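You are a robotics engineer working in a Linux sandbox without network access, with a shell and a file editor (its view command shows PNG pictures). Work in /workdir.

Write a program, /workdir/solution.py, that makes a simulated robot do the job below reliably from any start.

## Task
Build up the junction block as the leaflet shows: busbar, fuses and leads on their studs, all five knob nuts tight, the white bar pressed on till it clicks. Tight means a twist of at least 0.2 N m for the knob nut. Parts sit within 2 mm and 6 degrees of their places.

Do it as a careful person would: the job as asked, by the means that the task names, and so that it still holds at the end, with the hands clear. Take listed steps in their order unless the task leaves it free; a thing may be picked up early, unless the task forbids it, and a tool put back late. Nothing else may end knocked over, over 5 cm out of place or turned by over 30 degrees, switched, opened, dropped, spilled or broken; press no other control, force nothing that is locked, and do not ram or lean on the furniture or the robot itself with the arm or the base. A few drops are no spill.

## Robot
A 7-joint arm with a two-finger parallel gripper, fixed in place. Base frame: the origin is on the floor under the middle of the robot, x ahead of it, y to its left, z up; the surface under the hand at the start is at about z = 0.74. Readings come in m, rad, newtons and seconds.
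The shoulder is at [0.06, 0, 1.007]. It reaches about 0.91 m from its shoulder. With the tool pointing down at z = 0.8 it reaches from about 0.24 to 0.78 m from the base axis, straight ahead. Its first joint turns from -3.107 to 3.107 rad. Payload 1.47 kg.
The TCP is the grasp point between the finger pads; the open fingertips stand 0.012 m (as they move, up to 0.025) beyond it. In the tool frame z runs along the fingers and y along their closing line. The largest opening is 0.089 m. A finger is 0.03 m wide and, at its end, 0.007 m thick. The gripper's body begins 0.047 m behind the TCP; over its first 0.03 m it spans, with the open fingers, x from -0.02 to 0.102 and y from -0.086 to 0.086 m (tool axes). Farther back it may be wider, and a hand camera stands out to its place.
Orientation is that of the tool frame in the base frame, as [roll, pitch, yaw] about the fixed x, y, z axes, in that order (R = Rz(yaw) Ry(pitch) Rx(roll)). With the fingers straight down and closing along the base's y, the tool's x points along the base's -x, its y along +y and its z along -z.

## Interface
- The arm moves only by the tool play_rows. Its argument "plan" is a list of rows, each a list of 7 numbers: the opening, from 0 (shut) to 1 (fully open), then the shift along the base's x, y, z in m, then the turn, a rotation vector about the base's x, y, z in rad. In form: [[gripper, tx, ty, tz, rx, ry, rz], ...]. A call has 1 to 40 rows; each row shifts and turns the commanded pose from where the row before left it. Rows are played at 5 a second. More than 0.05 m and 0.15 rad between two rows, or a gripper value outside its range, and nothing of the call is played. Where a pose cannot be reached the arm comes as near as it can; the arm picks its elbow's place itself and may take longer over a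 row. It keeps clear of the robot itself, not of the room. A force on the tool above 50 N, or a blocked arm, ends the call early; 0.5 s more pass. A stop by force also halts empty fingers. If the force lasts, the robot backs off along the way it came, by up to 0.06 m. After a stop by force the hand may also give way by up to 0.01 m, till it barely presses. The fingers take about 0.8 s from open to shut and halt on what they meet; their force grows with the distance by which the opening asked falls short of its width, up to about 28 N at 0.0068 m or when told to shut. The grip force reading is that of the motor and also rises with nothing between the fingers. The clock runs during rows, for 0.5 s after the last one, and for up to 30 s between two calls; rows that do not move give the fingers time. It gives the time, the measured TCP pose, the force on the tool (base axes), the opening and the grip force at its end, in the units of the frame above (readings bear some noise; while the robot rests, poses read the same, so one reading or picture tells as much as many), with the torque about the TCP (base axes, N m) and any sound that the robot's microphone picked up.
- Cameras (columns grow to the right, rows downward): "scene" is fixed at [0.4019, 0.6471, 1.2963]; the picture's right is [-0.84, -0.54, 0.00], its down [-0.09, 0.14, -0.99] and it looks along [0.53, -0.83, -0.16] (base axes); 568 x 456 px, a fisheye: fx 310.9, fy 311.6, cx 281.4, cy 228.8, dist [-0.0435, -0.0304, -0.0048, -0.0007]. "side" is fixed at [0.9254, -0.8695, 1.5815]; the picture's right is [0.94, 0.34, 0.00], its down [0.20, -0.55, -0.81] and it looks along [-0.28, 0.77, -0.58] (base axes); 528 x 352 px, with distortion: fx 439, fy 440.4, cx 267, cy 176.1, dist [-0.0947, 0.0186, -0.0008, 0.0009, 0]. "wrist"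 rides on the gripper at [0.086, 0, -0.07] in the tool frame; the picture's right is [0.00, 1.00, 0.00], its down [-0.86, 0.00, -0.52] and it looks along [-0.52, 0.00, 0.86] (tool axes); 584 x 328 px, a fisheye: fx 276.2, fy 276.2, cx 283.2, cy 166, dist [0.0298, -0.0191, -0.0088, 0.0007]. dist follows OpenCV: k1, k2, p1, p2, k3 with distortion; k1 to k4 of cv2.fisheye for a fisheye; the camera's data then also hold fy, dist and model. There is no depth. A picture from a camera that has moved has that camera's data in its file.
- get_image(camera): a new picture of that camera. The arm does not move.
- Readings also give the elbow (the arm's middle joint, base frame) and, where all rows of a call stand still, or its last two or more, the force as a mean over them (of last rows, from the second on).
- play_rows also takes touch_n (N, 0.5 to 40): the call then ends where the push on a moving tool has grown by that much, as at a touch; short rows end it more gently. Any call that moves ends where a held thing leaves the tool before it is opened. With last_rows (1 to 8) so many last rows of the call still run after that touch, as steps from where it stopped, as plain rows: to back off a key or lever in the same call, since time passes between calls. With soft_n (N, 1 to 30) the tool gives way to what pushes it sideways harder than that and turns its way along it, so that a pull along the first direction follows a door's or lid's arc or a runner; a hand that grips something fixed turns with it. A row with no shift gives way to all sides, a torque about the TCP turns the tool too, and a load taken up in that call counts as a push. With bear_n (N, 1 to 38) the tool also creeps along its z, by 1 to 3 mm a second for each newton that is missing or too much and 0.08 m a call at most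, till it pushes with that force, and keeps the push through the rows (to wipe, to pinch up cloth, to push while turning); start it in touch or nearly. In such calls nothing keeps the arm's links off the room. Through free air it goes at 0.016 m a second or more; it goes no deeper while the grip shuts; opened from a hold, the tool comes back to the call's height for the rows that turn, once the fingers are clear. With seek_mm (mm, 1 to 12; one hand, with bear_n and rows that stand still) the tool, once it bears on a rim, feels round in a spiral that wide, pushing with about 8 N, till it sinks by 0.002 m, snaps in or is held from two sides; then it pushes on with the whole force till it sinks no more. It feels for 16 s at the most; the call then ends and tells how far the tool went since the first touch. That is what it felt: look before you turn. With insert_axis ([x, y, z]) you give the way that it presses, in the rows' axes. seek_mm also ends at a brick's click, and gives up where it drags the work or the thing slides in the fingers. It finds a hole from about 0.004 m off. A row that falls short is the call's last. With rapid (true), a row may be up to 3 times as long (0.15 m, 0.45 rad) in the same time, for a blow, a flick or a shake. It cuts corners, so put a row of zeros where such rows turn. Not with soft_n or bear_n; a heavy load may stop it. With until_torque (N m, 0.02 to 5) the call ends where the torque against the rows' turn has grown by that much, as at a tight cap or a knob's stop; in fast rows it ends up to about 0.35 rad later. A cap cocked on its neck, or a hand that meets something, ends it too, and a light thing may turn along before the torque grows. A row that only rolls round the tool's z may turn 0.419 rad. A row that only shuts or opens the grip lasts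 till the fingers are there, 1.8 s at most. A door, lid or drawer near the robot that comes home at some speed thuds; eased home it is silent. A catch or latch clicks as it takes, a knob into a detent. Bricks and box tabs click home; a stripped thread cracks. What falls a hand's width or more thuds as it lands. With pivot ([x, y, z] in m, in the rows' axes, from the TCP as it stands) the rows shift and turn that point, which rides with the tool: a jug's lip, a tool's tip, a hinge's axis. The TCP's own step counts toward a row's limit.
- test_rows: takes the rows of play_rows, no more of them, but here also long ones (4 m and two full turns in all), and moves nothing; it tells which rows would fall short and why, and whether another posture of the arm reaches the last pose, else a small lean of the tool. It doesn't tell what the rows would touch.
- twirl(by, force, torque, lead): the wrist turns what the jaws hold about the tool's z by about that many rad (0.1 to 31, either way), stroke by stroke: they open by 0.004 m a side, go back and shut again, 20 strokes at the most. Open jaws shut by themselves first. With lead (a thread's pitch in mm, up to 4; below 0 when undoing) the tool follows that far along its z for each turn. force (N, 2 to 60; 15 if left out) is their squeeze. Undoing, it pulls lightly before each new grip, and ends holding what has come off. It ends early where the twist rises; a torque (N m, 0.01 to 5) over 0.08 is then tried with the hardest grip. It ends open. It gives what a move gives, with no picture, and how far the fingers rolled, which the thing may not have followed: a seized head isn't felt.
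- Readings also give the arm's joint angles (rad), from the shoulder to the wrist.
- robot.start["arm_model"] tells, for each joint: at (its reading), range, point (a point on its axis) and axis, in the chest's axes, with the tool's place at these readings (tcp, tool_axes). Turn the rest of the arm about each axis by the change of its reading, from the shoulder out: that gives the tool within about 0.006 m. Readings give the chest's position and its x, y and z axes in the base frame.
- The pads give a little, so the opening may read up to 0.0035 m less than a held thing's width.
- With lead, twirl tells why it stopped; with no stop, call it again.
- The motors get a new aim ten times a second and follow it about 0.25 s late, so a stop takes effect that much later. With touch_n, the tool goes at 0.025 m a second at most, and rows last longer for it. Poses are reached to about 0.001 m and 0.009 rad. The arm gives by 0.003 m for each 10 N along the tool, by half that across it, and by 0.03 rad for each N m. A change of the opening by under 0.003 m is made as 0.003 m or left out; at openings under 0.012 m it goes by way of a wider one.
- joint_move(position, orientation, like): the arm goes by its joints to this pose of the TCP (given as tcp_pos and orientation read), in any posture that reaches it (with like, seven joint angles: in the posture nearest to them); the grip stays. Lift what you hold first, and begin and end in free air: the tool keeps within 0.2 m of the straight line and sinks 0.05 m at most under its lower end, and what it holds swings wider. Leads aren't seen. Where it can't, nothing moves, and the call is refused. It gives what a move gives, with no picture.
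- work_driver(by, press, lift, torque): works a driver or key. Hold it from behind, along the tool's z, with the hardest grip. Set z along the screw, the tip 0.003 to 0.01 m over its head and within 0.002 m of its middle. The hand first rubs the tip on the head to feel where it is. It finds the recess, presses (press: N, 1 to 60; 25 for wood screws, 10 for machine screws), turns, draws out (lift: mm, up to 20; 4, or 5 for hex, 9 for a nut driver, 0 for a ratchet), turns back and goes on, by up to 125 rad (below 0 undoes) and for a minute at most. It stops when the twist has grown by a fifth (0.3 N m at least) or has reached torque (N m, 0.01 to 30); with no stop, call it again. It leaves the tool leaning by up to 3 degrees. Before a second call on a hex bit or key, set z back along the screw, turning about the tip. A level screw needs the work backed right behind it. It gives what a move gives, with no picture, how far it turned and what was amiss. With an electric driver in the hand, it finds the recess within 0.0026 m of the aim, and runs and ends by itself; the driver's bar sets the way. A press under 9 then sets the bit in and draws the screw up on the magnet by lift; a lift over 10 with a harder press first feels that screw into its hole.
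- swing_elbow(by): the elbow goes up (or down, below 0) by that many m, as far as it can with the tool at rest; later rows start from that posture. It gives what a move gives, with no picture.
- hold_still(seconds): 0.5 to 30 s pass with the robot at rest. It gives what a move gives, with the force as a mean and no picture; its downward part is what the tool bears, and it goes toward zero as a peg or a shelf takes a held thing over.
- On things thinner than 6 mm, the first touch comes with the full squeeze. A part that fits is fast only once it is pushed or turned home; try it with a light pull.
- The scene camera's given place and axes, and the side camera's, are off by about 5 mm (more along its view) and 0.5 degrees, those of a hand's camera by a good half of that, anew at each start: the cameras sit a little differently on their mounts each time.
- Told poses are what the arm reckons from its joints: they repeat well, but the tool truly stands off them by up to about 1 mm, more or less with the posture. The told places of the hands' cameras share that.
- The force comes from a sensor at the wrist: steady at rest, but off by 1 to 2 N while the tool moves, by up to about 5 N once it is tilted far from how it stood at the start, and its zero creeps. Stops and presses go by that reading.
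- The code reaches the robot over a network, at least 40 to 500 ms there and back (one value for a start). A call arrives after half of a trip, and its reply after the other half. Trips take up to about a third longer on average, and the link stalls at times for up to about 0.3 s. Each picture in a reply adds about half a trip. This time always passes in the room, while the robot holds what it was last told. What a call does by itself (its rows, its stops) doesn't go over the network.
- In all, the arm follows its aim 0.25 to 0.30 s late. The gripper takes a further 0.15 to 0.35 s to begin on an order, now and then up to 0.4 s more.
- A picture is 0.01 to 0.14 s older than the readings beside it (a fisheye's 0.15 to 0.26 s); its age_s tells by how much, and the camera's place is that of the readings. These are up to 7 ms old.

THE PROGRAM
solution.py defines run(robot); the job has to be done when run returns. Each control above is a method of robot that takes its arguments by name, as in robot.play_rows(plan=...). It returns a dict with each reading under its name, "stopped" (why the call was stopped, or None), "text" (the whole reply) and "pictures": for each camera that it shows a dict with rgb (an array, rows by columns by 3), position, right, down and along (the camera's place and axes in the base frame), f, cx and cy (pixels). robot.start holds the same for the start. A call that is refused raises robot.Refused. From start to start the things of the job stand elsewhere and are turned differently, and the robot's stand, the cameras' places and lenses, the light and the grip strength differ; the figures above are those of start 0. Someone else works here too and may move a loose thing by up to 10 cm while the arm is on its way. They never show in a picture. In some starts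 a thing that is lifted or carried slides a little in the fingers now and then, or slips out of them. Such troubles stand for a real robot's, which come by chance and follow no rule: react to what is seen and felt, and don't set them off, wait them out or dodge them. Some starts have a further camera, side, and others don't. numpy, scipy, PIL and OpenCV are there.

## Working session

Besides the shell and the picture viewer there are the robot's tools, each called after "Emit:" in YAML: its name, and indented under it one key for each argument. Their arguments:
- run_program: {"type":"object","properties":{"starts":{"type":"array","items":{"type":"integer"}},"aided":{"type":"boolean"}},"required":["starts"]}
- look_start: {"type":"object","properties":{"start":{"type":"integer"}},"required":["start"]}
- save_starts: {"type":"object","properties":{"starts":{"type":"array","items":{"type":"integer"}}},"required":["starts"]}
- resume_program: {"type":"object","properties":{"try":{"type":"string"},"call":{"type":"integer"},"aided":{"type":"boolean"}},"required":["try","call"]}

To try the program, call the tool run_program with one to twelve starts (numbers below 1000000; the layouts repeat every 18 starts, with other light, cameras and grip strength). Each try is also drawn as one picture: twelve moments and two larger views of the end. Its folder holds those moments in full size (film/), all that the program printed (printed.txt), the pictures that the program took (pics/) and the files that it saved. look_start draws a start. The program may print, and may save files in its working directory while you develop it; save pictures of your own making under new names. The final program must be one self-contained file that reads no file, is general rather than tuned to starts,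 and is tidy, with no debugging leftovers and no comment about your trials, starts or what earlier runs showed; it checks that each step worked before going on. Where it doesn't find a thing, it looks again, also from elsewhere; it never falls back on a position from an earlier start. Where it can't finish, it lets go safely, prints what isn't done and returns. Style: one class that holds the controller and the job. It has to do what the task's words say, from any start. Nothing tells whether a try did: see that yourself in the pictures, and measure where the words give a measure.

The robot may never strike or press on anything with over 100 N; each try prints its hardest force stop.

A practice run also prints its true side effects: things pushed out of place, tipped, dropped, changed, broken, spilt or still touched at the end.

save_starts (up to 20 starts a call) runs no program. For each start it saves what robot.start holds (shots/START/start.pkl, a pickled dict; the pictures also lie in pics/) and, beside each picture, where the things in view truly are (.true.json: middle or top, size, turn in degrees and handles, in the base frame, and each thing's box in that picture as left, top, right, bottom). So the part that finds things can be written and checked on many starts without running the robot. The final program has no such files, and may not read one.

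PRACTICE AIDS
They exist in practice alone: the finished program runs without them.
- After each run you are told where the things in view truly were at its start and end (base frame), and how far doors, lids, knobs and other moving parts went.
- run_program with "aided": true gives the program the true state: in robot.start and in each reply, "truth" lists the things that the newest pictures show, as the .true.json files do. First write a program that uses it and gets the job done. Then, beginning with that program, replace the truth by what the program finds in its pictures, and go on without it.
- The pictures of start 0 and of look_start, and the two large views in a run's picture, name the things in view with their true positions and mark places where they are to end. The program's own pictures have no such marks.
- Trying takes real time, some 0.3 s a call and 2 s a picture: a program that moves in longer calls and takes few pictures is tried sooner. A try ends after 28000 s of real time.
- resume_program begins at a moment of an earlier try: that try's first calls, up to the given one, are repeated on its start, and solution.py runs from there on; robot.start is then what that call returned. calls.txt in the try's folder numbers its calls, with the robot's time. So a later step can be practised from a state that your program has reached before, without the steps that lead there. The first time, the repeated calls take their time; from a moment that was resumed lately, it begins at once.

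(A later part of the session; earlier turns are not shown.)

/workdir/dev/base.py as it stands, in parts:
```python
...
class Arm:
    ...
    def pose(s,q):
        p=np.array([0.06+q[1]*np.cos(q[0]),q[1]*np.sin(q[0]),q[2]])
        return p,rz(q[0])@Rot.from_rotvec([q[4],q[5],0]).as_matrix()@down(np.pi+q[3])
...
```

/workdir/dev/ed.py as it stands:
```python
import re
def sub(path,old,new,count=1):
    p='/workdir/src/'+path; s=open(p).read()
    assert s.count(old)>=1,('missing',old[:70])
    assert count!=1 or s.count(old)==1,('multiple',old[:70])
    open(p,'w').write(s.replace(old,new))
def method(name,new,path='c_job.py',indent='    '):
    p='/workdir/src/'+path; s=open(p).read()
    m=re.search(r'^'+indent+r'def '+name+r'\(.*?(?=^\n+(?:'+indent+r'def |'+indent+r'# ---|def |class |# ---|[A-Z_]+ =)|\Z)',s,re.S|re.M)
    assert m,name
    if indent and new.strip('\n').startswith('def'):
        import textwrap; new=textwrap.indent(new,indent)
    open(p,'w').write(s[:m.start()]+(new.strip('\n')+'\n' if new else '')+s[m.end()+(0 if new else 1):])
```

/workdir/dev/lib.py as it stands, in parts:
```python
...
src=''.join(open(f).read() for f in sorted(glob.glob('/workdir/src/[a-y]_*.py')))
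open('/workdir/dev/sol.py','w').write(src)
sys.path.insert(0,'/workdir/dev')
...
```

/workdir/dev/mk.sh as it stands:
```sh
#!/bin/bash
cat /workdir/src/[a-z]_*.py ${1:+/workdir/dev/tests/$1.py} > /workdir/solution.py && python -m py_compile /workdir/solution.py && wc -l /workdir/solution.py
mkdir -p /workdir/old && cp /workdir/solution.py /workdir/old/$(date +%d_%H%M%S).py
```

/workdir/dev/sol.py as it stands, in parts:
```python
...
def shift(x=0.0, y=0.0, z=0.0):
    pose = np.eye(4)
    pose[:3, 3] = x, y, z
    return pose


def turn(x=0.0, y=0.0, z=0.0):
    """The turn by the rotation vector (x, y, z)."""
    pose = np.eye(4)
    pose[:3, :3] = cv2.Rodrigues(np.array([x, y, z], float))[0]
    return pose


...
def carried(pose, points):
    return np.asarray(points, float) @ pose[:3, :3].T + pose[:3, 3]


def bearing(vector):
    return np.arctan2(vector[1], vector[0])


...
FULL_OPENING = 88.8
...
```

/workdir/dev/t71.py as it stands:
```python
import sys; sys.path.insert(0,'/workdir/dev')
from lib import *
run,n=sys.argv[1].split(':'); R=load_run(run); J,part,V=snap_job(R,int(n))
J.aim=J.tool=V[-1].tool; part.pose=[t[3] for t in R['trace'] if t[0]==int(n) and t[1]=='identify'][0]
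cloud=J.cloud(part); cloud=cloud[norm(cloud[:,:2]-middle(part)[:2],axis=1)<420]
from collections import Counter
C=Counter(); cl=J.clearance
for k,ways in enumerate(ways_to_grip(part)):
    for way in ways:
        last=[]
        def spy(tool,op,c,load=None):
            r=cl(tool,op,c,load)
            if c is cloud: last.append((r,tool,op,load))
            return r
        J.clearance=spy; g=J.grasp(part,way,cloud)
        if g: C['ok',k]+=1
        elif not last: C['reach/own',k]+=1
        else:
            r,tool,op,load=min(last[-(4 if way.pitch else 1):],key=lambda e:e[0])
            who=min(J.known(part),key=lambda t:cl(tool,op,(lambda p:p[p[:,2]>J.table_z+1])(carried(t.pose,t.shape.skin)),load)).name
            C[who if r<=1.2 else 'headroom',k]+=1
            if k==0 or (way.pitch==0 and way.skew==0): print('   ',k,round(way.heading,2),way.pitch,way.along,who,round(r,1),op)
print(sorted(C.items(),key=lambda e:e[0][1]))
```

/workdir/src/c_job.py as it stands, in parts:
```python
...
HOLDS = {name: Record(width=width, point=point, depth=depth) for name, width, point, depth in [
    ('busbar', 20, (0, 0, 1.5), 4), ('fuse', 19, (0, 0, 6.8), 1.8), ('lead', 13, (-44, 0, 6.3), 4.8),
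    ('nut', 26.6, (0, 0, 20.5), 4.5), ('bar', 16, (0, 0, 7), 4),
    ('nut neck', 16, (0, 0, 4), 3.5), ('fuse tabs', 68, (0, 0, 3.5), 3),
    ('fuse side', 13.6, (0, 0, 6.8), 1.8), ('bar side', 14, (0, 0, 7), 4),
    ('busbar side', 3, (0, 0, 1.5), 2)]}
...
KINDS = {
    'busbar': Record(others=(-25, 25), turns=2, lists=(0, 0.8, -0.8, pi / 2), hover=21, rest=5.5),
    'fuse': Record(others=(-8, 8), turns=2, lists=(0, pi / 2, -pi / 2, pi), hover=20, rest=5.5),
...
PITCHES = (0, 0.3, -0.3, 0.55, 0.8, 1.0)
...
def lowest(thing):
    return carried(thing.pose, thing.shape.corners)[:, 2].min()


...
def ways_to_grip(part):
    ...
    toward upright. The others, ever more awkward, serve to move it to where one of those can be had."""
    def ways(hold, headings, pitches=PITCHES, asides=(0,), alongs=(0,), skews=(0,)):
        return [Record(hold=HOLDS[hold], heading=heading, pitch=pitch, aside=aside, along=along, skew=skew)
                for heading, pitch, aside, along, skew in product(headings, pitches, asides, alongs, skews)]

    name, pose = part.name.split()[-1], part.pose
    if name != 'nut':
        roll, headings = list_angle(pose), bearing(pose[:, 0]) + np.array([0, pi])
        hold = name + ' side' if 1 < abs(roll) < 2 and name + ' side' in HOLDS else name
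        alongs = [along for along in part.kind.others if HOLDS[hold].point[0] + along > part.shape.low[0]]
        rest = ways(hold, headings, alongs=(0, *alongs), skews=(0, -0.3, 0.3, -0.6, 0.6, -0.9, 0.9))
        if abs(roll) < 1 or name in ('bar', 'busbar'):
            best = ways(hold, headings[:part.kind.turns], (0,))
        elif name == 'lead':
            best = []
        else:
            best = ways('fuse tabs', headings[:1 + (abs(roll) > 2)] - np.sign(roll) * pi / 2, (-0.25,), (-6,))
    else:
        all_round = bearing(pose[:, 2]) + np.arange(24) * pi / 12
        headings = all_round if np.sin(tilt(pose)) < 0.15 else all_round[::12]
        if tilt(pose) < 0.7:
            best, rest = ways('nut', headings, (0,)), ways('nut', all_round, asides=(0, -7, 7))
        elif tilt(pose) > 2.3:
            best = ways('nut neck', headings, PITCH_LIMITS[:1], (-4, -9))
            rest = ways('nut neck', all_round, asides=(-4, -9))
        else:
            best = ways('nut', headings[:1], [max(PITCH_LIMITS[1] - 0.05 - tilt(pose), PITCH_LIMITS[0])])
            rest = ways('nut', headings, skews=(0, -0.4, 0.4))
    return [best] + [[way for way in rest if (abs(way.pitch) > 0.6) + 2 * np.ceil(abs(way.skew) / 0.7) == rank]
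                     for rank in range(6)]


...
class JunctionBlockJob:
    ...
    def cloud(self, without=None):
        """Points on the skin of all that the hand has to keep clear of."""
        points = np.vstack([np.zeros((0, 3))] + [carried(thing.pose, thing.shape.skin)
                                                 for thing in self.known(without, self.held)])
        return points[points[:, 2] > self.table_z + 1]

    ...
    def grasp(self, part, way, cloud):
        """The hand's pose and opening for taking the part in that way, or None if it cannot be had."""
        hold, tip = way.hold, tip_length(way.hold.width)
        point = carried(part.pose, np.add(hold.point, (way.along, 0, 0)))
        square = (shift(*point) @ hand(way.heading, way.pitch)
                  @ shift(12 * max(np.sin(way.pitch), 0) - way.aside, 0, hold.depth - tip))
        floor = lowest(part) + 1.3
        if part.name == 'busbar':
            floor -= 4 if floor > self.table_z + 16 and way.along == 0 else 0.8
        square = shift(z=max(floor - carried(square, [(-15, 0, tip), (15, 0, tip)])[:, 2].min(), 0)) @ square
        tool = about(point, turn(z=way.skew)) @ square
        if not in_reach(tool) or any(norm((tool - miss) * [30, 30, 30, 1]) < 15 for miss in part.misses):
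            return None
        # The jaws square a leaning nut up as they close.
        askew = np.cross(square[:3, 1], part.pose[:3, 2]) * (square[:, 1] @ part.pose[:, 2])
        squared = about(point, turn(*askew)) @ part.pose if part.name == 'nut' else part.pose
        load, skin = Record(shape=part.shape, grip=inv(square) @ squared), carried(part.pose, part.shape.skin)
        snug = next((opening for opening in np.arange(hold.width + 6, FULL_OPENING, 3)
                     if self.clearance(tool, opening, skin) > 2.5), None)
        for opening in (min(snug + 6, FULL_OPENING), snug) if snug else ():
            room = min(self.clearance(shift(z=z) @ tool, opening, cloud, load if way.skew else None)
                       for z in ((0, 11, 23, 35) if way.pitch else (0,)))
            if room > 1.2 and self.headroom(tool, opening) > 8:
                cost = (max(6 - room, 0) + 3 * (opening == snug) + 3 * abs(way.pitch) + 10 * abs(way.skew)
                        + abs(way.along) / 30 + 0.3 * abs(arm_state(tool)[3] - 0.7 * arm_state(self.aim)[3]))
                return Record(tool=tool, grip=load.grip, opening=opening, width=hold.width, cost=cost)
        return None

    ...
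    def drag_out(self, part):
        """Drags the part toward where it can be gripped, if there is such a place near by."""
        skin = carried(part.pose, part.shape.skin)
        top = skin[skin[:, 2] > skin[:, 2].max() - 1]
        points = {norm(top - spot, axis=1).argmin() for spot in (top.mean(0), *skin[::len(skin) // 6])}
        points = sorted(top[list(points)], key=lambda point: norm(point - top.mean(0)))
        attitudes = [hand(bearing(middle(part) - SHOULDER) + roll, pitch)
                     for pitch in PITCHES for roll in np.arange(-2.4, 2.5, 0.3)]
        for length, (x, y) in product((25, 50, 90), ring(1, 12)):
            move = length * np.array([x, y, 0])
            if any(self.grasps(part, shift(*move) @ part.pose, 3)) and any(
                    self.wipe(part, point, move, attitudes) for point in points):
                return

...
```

View /workdir/v/a.png

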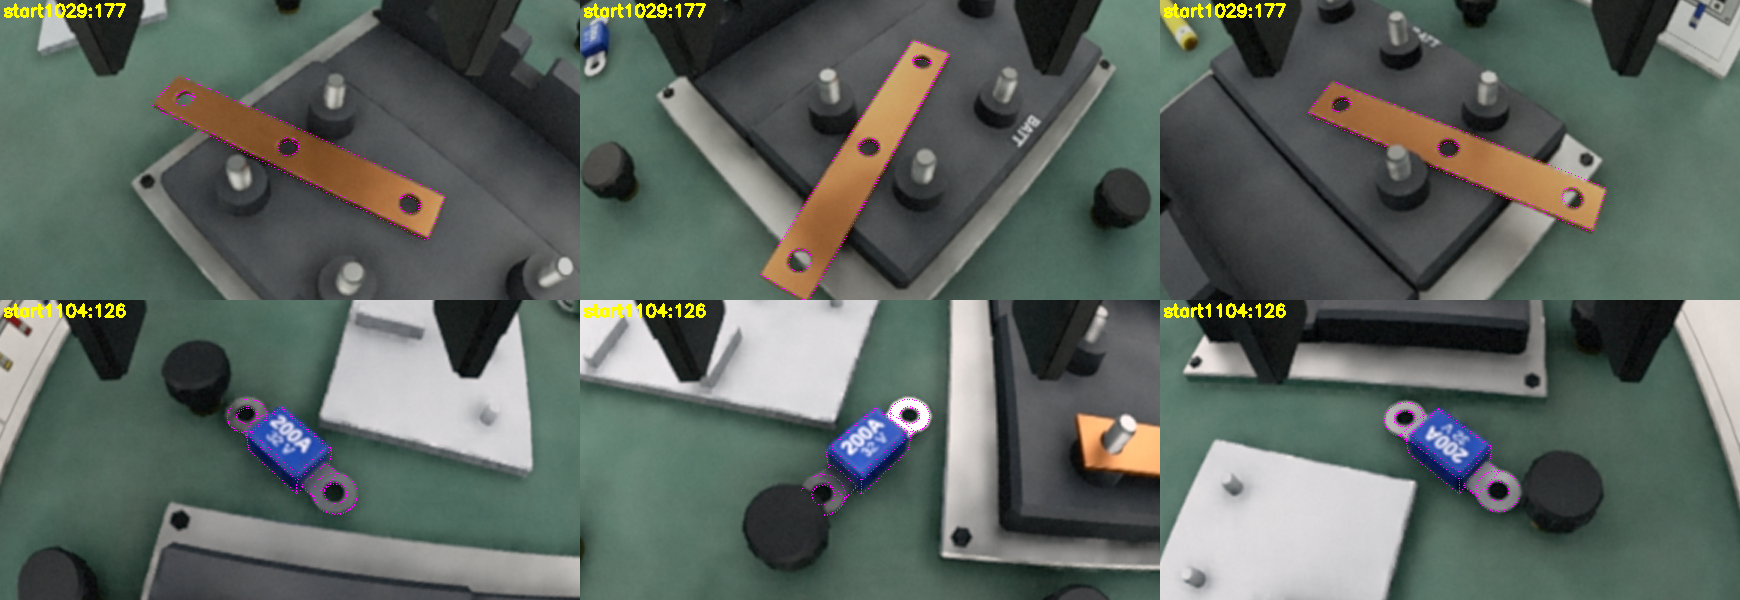

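```bash
cd /workdir; python - <<'E'
import sys; sys.path.insert(0,'/workdir/dev')
from ed import *
sub('c_job.py',"""    def ways(hold, headings, pitches=PITCHES, asides=(0,), alongs=(0,), skews=(0,)):
        return [Record(hold=HOLDS[hold], heading=heading, pitch=pitch, aside=aside, along=along, skew=skew)
                for heading, pitch, aside, along, skew in product(headings, pitches, asides, alongs, skews)]
""","""    def ways(hold, headings, pitches=PITCHES, asides=(0,), alongs=(0,), skews=(0,), shallow=False):
        return [Record(hold=HOLDS[hold], heading=heading, pitch=pitch, aside=aside, along=along, skew=skew,
                       shallow=shallow, rank=(abs(pitch) > 0.6) + 2 * (shallow + np.ceil(abs(skew) / 0.7)))
                for heading, pitch, aside, along, skew in product(headings, pitches, asides, alongs, skews)]
""")
sub('c_job.py',"""        if abs(roll) < 1 or name in ('bar', 'busbar'):
""","""        if name in ('fuse', 'bar'):
            rest += ways(hold, headings, (0,), alongs=(0, *alongs), shallow=True)
        if abs(roll) < 1 or name in ('bar', 'busbar'):
""")
sub('c_job.py',"""    return [best] + [[way for way in rest if (abs(way.pitch) > 0.6) + 2 * np.ceil(abs(way.skew) / 0.7) == rank]
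                     for rank in range(6)]
""","""    return [best] + [[way for way in rest if way.rank == rank] for rank in range(6)]
""")
sub('c_job.py',"""        floor = lowest(part) + 1.3
""","""        floor = lowest(part) + (8.8 if way.shallow else 1.3)
""")
sub('c_job.py',"""        square = shift(z=max(floor - carried(square, [(-15, 0, tip), (15, 0, tip)])[:, 2].min(), 0)) @ square
""","""        tips = carried(square, [(-15, 0, tip), (15, 0, tip)])[:, 2].min()
        square = shift(z=max(floor - tips, 0)) @ square
""")
sub('c_job.py',"""        for opening in (min(snug + 6, FULL_OPENING), snug) if snug else ():
""","""        cloud = cloud[cloud[:, 2] > max(floor, tips) - 0.3]
        for opening in (min(snug + 6, FULL_OPENING), snug) if snug else ():
""")
sub('c_job.py',"Record(others=(-25, 25), turns=2, lists=(0, 0.8","Record(others=(-25, 25, -55, 55), turns=2, lists=(0, 0.8")
sub('c_job.py',"""            move = length * np.array([x, y, 0])
            if any(self.grasps""","""            move = carried(turn(z=bearing(part.pose[:, 0])), (length * x, length * y, 0))
            if any(self.grasps""")
E
sed -i 's/if c is cloud: last.append/if len(c)>0 and c[:,2].max()>J.table_z+50: last.append/' dev/t71.py
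export OMP_NUM_THREADS=1; timeout 200 python dev/t71.py 058_start1029:177 | tail -1;  timeout 200 python dev/t71.py 058_start1104:126 | tail -1; cat dev/mock.py | head -70; grep -v "test_rows" runs/058_start1029/trace.txt | sed -n 1,40p | cut -c1-200
```

```text
[(('block', 0), 2), (('block', 1), 22), (('ok', 1), 13), (('reach/own', 1), 5), (('reach/own', 2), 10), (('block', 2), 7), (('ok', 2), 3), (('block', 3), 129), (('reach/own', 3), 31), (('block', 4), 46), (('reach/own', 4), 34), (('block', 5), 39), (('reach/own', 5), 36), (('ok', 5), 5), (('block', 6), 18), (('reach/own', 6), 20), (('ok', 6), 2)]
[(('reach/own', 0), 1), (('board', 0), 1), (('reach/own', 1), 12), (('board', 1), 12), (('reach/own', 2), 6), (('board', 2), 1), (('block', 2), 5), (('block', 3), 48), (('reach/own', 3), 27), (('board', 3), 23), (('busbar', 3), 1), (('ok', 3), 3), (('reach/own', 4), 18), (('block', 4), 26), (('board', 4), 4), (('block', 5), 41), (('board', 5), 7), (('block', 6), 16), (('reach/own', 6), 6), (('board', 6), 2)]
"""Kinematic stand-in: perfect sight, no physics. Finds planning dead ends."""
import sys; sys.path.insert(0,'/workdir/dev')
from lib import *
import copy
sol.trace=lambda *a:None
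sol.fit_edges=lambda shape,pose,*a,**k: Record(pose=pose,mount=np.eye(4),support=1.)
sol.match=lambda shape,poses,*a,**k:[Record(pose=poses[0],right=1,news=1,score=1)]
BARE=model(leaflet_model('any').solids,6.).skin
class Rob:
    Refused=type('Refused',(Exception,),{})
    def test_rows(s,plan): 
        assert len(plan)<=40,len(plan)
        return {}
class Mock(JunctionBlockJob):
    def __init__(s,table,things,rng,drop=0.):
        s.robot=Rob(); s.tool=s.aim=arm_pose(0,440,1070,0,0,0); s.width=s.opening=FULL_OPENING
        s.reply={'joint angles':[0]*7,'stopped':None,'text':''}; s.mount=np.eye(4)
        st=pickle.load(open('/workdir/shots/0/start.pkl','rb')); s.camera_on_tool=JunctionBlockJob(Record(start=st)).camera_on_tool
        s.table_z=740.; s.table=table; s.things=[]; s.held=None; s.to_do=list(STEPS); s.rng=rng; s.events=[]; s.drop=drop; s.target=None; s.near={}; s.rows_n=0; s.picks=0
        for t in things:
            a=s.add(t.name,leaflet_model('any') if t.name=='leaflet' else SHAPES.get(t.name,t.shape),t.pose.copy())
            if t.name=='block': s.block=a
    def look(s): return None
    def check_grip(s,v): pass
    def fit_grip(s,view,fr,move=None): return Record(pose=s.tool@s.held.grip,support=1)
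    def identify(s,part,views):
        s.target=part
        if len(views)<2: s.events.append(f'{part.name}: {len(views)} views')
        return True
    def play(s,poses,still=0,**o):
        cloud={n:np.vstack([carried(t.pose,BARE if t.name=='leaflet' else t.shape.skin) for t in s.known(s.held,s.target) if (t.name=='leaflet')==(n=='leaflet') and t.name!='board']) for n in ('leaflet','rest')}
        for p in poses:
            s.rows_n+=1
            r=s.rows([s.aim,p])[0]; assert norm(r[1:4])<=0.05 and (norm(r[4:])<=0.15 or (norm(r[4:])<=0.419 and abs(np.dot(r[4:],p[:3,2]))/norm(r[4:])>.999)),r
            if norm(wrist(p)-SHOULDER)>647.3: s.reply['text']='out of reach'; s.tool=s.aim; s.events.append('out of reach'); return False
            s.aim=s.tool=p
            for n,c in cloud.items():
                if n=='leaflet' or s.rows_n%3==0:
                    g=s.clearance(p,max(s.opening,s.width),c)
                    if g<s.near.get(n,(99,))[0]: s.near[n]=(round(float(g),1),s.to_do[0][0] if s.to_do else '',sys._getframe(1).f_code.co_name,sys._getframe(2).f_code.co_name)
        s.reply['text']=''
        if s.opening>0 or not s.held and sys._getframe(1).f_code.co_name=='glide': s.width=s.opening
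        return True
    def lower(s,goal,beyond,touch): return JunctionBlockJob.lower(s,goal,0,touch)
    def grasps(s,part,pose=None,lists=None):
        for g in JunctionBlockJob.grasps(s,part,pose,lists):
            if lists is None: s.last=g
            yield g
    def set_opening(s,o):
        s.opening=min(o,FULL_OPENING); s.width=s.opening or getattr(s,'last',Record(width=0)).width
    def turn_over(s,part):
        if not JunctionBlockJob.turn_over(s,part): return False
        s.events.append('roll'); part.pose=resting(part.shape,turn(z=bearing(part.pose[:,0])),*middle(part)[:2],740); return True
    def drag_out(s,part):
        p=part.pose; JunctionBlockJob.drag_out(s,part); s.events.append(f'drag {part.name} {norm(p-part.pose):.0f}')
    def bear(s,f,r): s.heard="snap"
    def start_thread(s):
        a=s.aim; assert s.play(s.stroke(a,STROKE)); return True
    def tighten(s,place): pass
    def run_down(s,nut,place):
        s.held=None; s.set_opening(40); a=shift(z=place[2,3]-(s.aim@nut.grip)[2,3])@s.aim
        s.play([a]+[a@turn(z=-k*STROKE/12) for k in range(1,13)]); nut.pose=place; s.rise(40)
    def press_home(s,part,place):
        JunctionBlockJob.press_home(s,part,place)
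    def is_seated(s,part,place): return True
    def take_hold(s,part):
        s.picks+=1; JunctionBlockJob.take_hold(s,part)
        if s.rng.random()<s.drop:
            s.rise(35); s.held=None; s.width=0; s.scatter(part,True); raise RuntimeError('dropped')
    def scatter(s,part,tumble):
#48 t=112 identify bar at [ 778.  -349.9  746.7] yaw 53 tilt 0.0 list -0 sup 0.80 right 0.92 news 0.87 [(0, 2.72), (90, 2.18)] TRUE [ 0.  -1.1  0.3] tilt 0
#51 t=120 hover [0.2  0.66 0.  ] sup 0.71 right 0.97 cost 8.1 state [ -0.46 794.89 769.73   0.78   0.39  -0.39] q7 -1.274
#54 t=127 gripped short 0.0 F=[2.2 1.  1.7] Tz=-0.01 w=15.8 
#55 t=127 reference [-0.1 -0.0 -0.0 | [-0.1  0.   0.1]] 0.48  w=15.8 TRUE [-0.3  0.3 -0.5] tilt 0
#59 t=137 down short 0.1 F=[1.7 0.7 0.7] Tz=0.08 w=15.8 [ -0.05 616.7  772.7    0.76   0.38  -0.4 ]
#70 t=163 identify blue fuse at [ 377.  -400.5  746.5] yaw 104 tilt 0.0 list -0 sup 0.54 right 0.80 news 0.73 [(0, 2.32), (179, 1.63), (89, 1.44)] TRUE [-0.  -1.5  0.5] tilt 0
#73 t=172 hover [0.16 0.37 0.  ] sup 0.73 right 0.78 cost 3.7 state [ -0.9  510.77 769.2   -0.43   0.     0.  ] q7 -0.131
#76 t=179 gripped short 0.0 F=[0.2 0.  0.1] Tz=0.00 w=18.7 
#77 t=179 reference [0.2 -0.0 -0.0 | [-0.  -0.1  0. ]] 0.64  w=18.7 TRUE [ 1.1 -0.3 -0.5] tilt 0
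#81 t=188 down short -0.2 F=[0.1 0.1 0.7] Tz=0.00 w=18.7 [ -0.92 459.76 768.4   -0.25  -0.    -0.  ]
#92 t=213 identify busbar at [ 345.2 -663.4  759.2] yaw 18 tilt 0.0 list 0 sup 0.70 right 0.84 news 0.71 [(0, 2.52), (3, 2.38), (2, 2.24)] TRUE [-0.2 -0.6 -0.2] tilt 0
#95 t=231 wipe -0.1 F=[-1.   0.2  1.3] Tz=0.02 w=0.0
#96 t=236 wiped [19.7   7.94 -1.24] F=[-2.4 -1.1  7.5] Tz=0.01 w=0.0
#99 PRINT busbar: it could not be gripped where it lay
#111 t=266 identify busbar at [ 364.7 -654.2  758.3] yaw 18 tilt 3.9 list 4 sup 0.79 right 0.87 news 0.77 [(3, 2.61), (3, 2.55), (3, 2.53)] TRUE [-0.7 -0.8  0.7] tilt 0
#114 t=278 hover [0.76 0.14 0.  ] sup 0.69 right 0.90 cost 1.7 state [ -1.18 718.7  784.19  -1.64   0.3   -0.02] q7 1.325
#117 t=285 gripped short 0.0 F=[0.9 0.9 0.5] Tz=-0.01 w=20.2 
#118 t=285 reference [-0.5 0.2 -0.0 | [ 0.  -0.1  0.1]] 0.60  w=20.2 TRUE [ 1.1  0.1 -1.1] tilt 0
#122 t=295 down short 1.0 F=[0.6 0.9 0.7] Tz=-0.02 w=20.2 [ -1.57 683.15 768.3   -1.45   0.29   0.03]
#133 t=312 identify busbar at [  92.6 -679.3  741.2] yaw 7 tilt 0.0 list 0 sup 0.61 right 0.88 news 0.85 [(0, 2.49), (45, 1.84), (45, 1.84)] TRUE [-0.6 -0.7 -0.2] tilt 0
#136 t=317 hover [ 0.06  0.3  -0.  ] sup 0.76 right 0.89 cost 0.2 state [ -1.52 680.08 764.7    1.64   0.     0.  ] q7 -1.838
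#139 t=323 gripped short 0.0 F=[-0.2  0.2  0.9] Tz=0.00 w=20.2 
#140 t=323 reference [0.2 -0.5 0.0 | [0.  0.1 0. ]] 0.70  w=20.2 TRUE [-0.7  0.8 -0.8] tilt 0
#144 t=334 DROP busbar over [ 1. -0. 87.] 0.0
#144 PRINT busbar: a move ended early (the held thing left the tool (practice))
#155 t=358 identify busbar at [ 539.  -476.8  770.8] yaw 62 tilt 2.1 list -2 sup 0.72 right 0.91 news 0.84 [(2, 2.55), (0, 2.51), (0, 2.26)] TRUE [ 0.  -1.2  0.2] tilt 180
#155 PRINT busbar: it could not be gripped where it lay
#166 t=405 identify busbar at [ 539.2 -476.9  770.6] yaw 62 tilt 1.0 list -1 sup 0.86 right 0.92 news 0.86 [(0, 2.7), (0, 2.49), (30, 2.34)] TRUE [-0.2 -1.1  0.4] tilt 180
#166 PRINT busbar: it could not be gripped where it lay
#177 t=452 identify busbar at [ 539.2 -476.9  771.2] yaw 62 tilt 0.0 list -0 sup 0.51 right 0.91 news 0.85 [(0, 2.43), (30, 2.33), (0, 2.29)] TRUE [-0.2 -1.1 -0.2] tilt 180
#177 PRINT busbar: it could not be gripped where it lay
#188 t=499 identify busbar at [ 539.2 -476.7  770.6] yaw 62 tilt 1.0 list -1 sup 0.85 right 0.92 news 0.86 [(1, 2.69), (0, 2.45), (0, 2.27)] TRUE [-0.2 -1.3  0.4] tilt 180
#188 PRINT busbar: it could not be gripped where it lay
#199 t=546 identify busbar at [ 539.1 -476.9  771.2] yaw 62 tilt 0.0 list 0 sup 0.52 right 0.91 news 0.85 [(0, 2.44), (0, 2.34), (34, 2.19)] TRUE [-0.1 -1.1 -0.2] tilt 180
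#199 PRINT busbar: it could not be gripped where it lay
#210 t=593 identify busbar at [ 539.4 -477.   770.5] yaw 62 tilt 1.6 list -2 sup 0.84 right 0.92 news 0.86 [(1, 2.68), (0, 2.44), (0, 2.31)] TRUE [-0.4 -1.   0.5] tilt 180
#210 PRINT busbar: it could not be gripped where it lay
#221 t=640 identify busbar at [ 539.1 -477.2  771.2] yaw 62 tilt 0.0 list 0 sup 0.56 right 0.91 news 0.84 [(0, 2.47), (31, 2.31), (0, 2.2)] TRUE [-0.1 -0.8 -0.2] tilt 180
#221 PRINT busbar: it could not be gripped where it lay
#232 t=687 identify busbar at [ 539.4 -477.1  771.2] yaw 62 tilt 0.0 list -0 sup 0.51 right 0.92 news 0.85 [(0, 2.43), (0, 2.36), (37, 2.19)] TRUE [-0.4 -0.9 -0.2] tilt 180
```

```bash
cd /workdir; export OMP_NUM_THREADS=1; sed -i 's/^sol.match=/sol.with_true_roll=lambda pose,*a: pose\nsol.match=/' dev/mock.py; (timeout 570 python dev/mock.py 0 0 1 2 3 4 5 6 7 8 > /tmp/m0.txt 2>&1 & timeout 570 python dev/mock.py 0 9 10 11 12 13 14 15 16 17 > /tmp/m1.txt 2>&1; wait); cat /tmp/m0.txt /tmp/m1.txt | cut -c1-220
```

```text
Traceback (most recent call last):
  File "/workdir/dev/mock.py", line 9, in <module>
    BARE=model(leaflet_model('any').solids,6.).skin
         ^^^^^
NameError: name 'model' is not defined
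9 OK picks 13 {'rest': (1.5, 'busbar', 'lower', 'lower'), 'leaflet': (25.9, 'nut', 'glide', 'travel')} {} 20s
10 OK picks 14 {'rest': (1.5, 'busbar', 'lower', 'lower'), 'leaflet': (34.3, 'bar', 'lower', 'lower')} {} 19s
11 OK picks 14 {'rest': (1.5, 'busbar', 'lower', 'lower'), 'leaflet': (22.9, 'nut', 'lower', 'lower')} {} 23s
12 OK picks 12 {'rest': (0.0, 'busbar', 'lower', 'lower'), 'leaflet': (17.5, 'nut', 'lower', 'lower')} {} 21s
13 OK picks 16 {'rest': (0.0, 'busbar', 'lower', 'lower'), 'leaflet': (14.0, 'nut', 'lower', 'lower')} {} 27s
14 OK picks 15 {'rest': (0.0, 'busbar', 'lower', 'lower'), 'leaflet': (19.3, 'nut', 'lower', 'lower')} {} 29s
15 OK picks 15 {'rest': (1.5, 'busbar', 'lower', 'lower'), 'leaflet': (27.8, 'nut', 'lower', 'lower')} {} 51s
16 OK picks 15 {'rest': (1.5, 'busbar', 'lower', 'lower'), 'leaflet': (23.7, 'nut', 'lower', 'lower')} {} 27s
17 OK picks 14 {'rest': (0.0, 'busbar', 'lower', 'lower'), 'leaflet': (30.5, 'nut', 'lower', 'lower')} {} 20s
```

```bash
cd /workdir; python - <<'E'
s=open('dev/lib.py').read()
s=s.replace("open('/workdir/dev/sol.py','w').write(src)","_t=f'/workdir/dev/sol{os.getpid()}.tmp'; open(_t,'w').write(src); os.replace(_t,'/workdir/dev/sol.py')")
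open('dev/lib.py','w').write(s)
E
dev/mk.sh; export OMP_NUM_THREADS=1; nohup timeout 900 python dev/mock.py 0 0 1 2 3 4 5 6 7 8 > /tmp/m0.txt 2>&1 &
```

```text
1722 /workdir/solution.py
```

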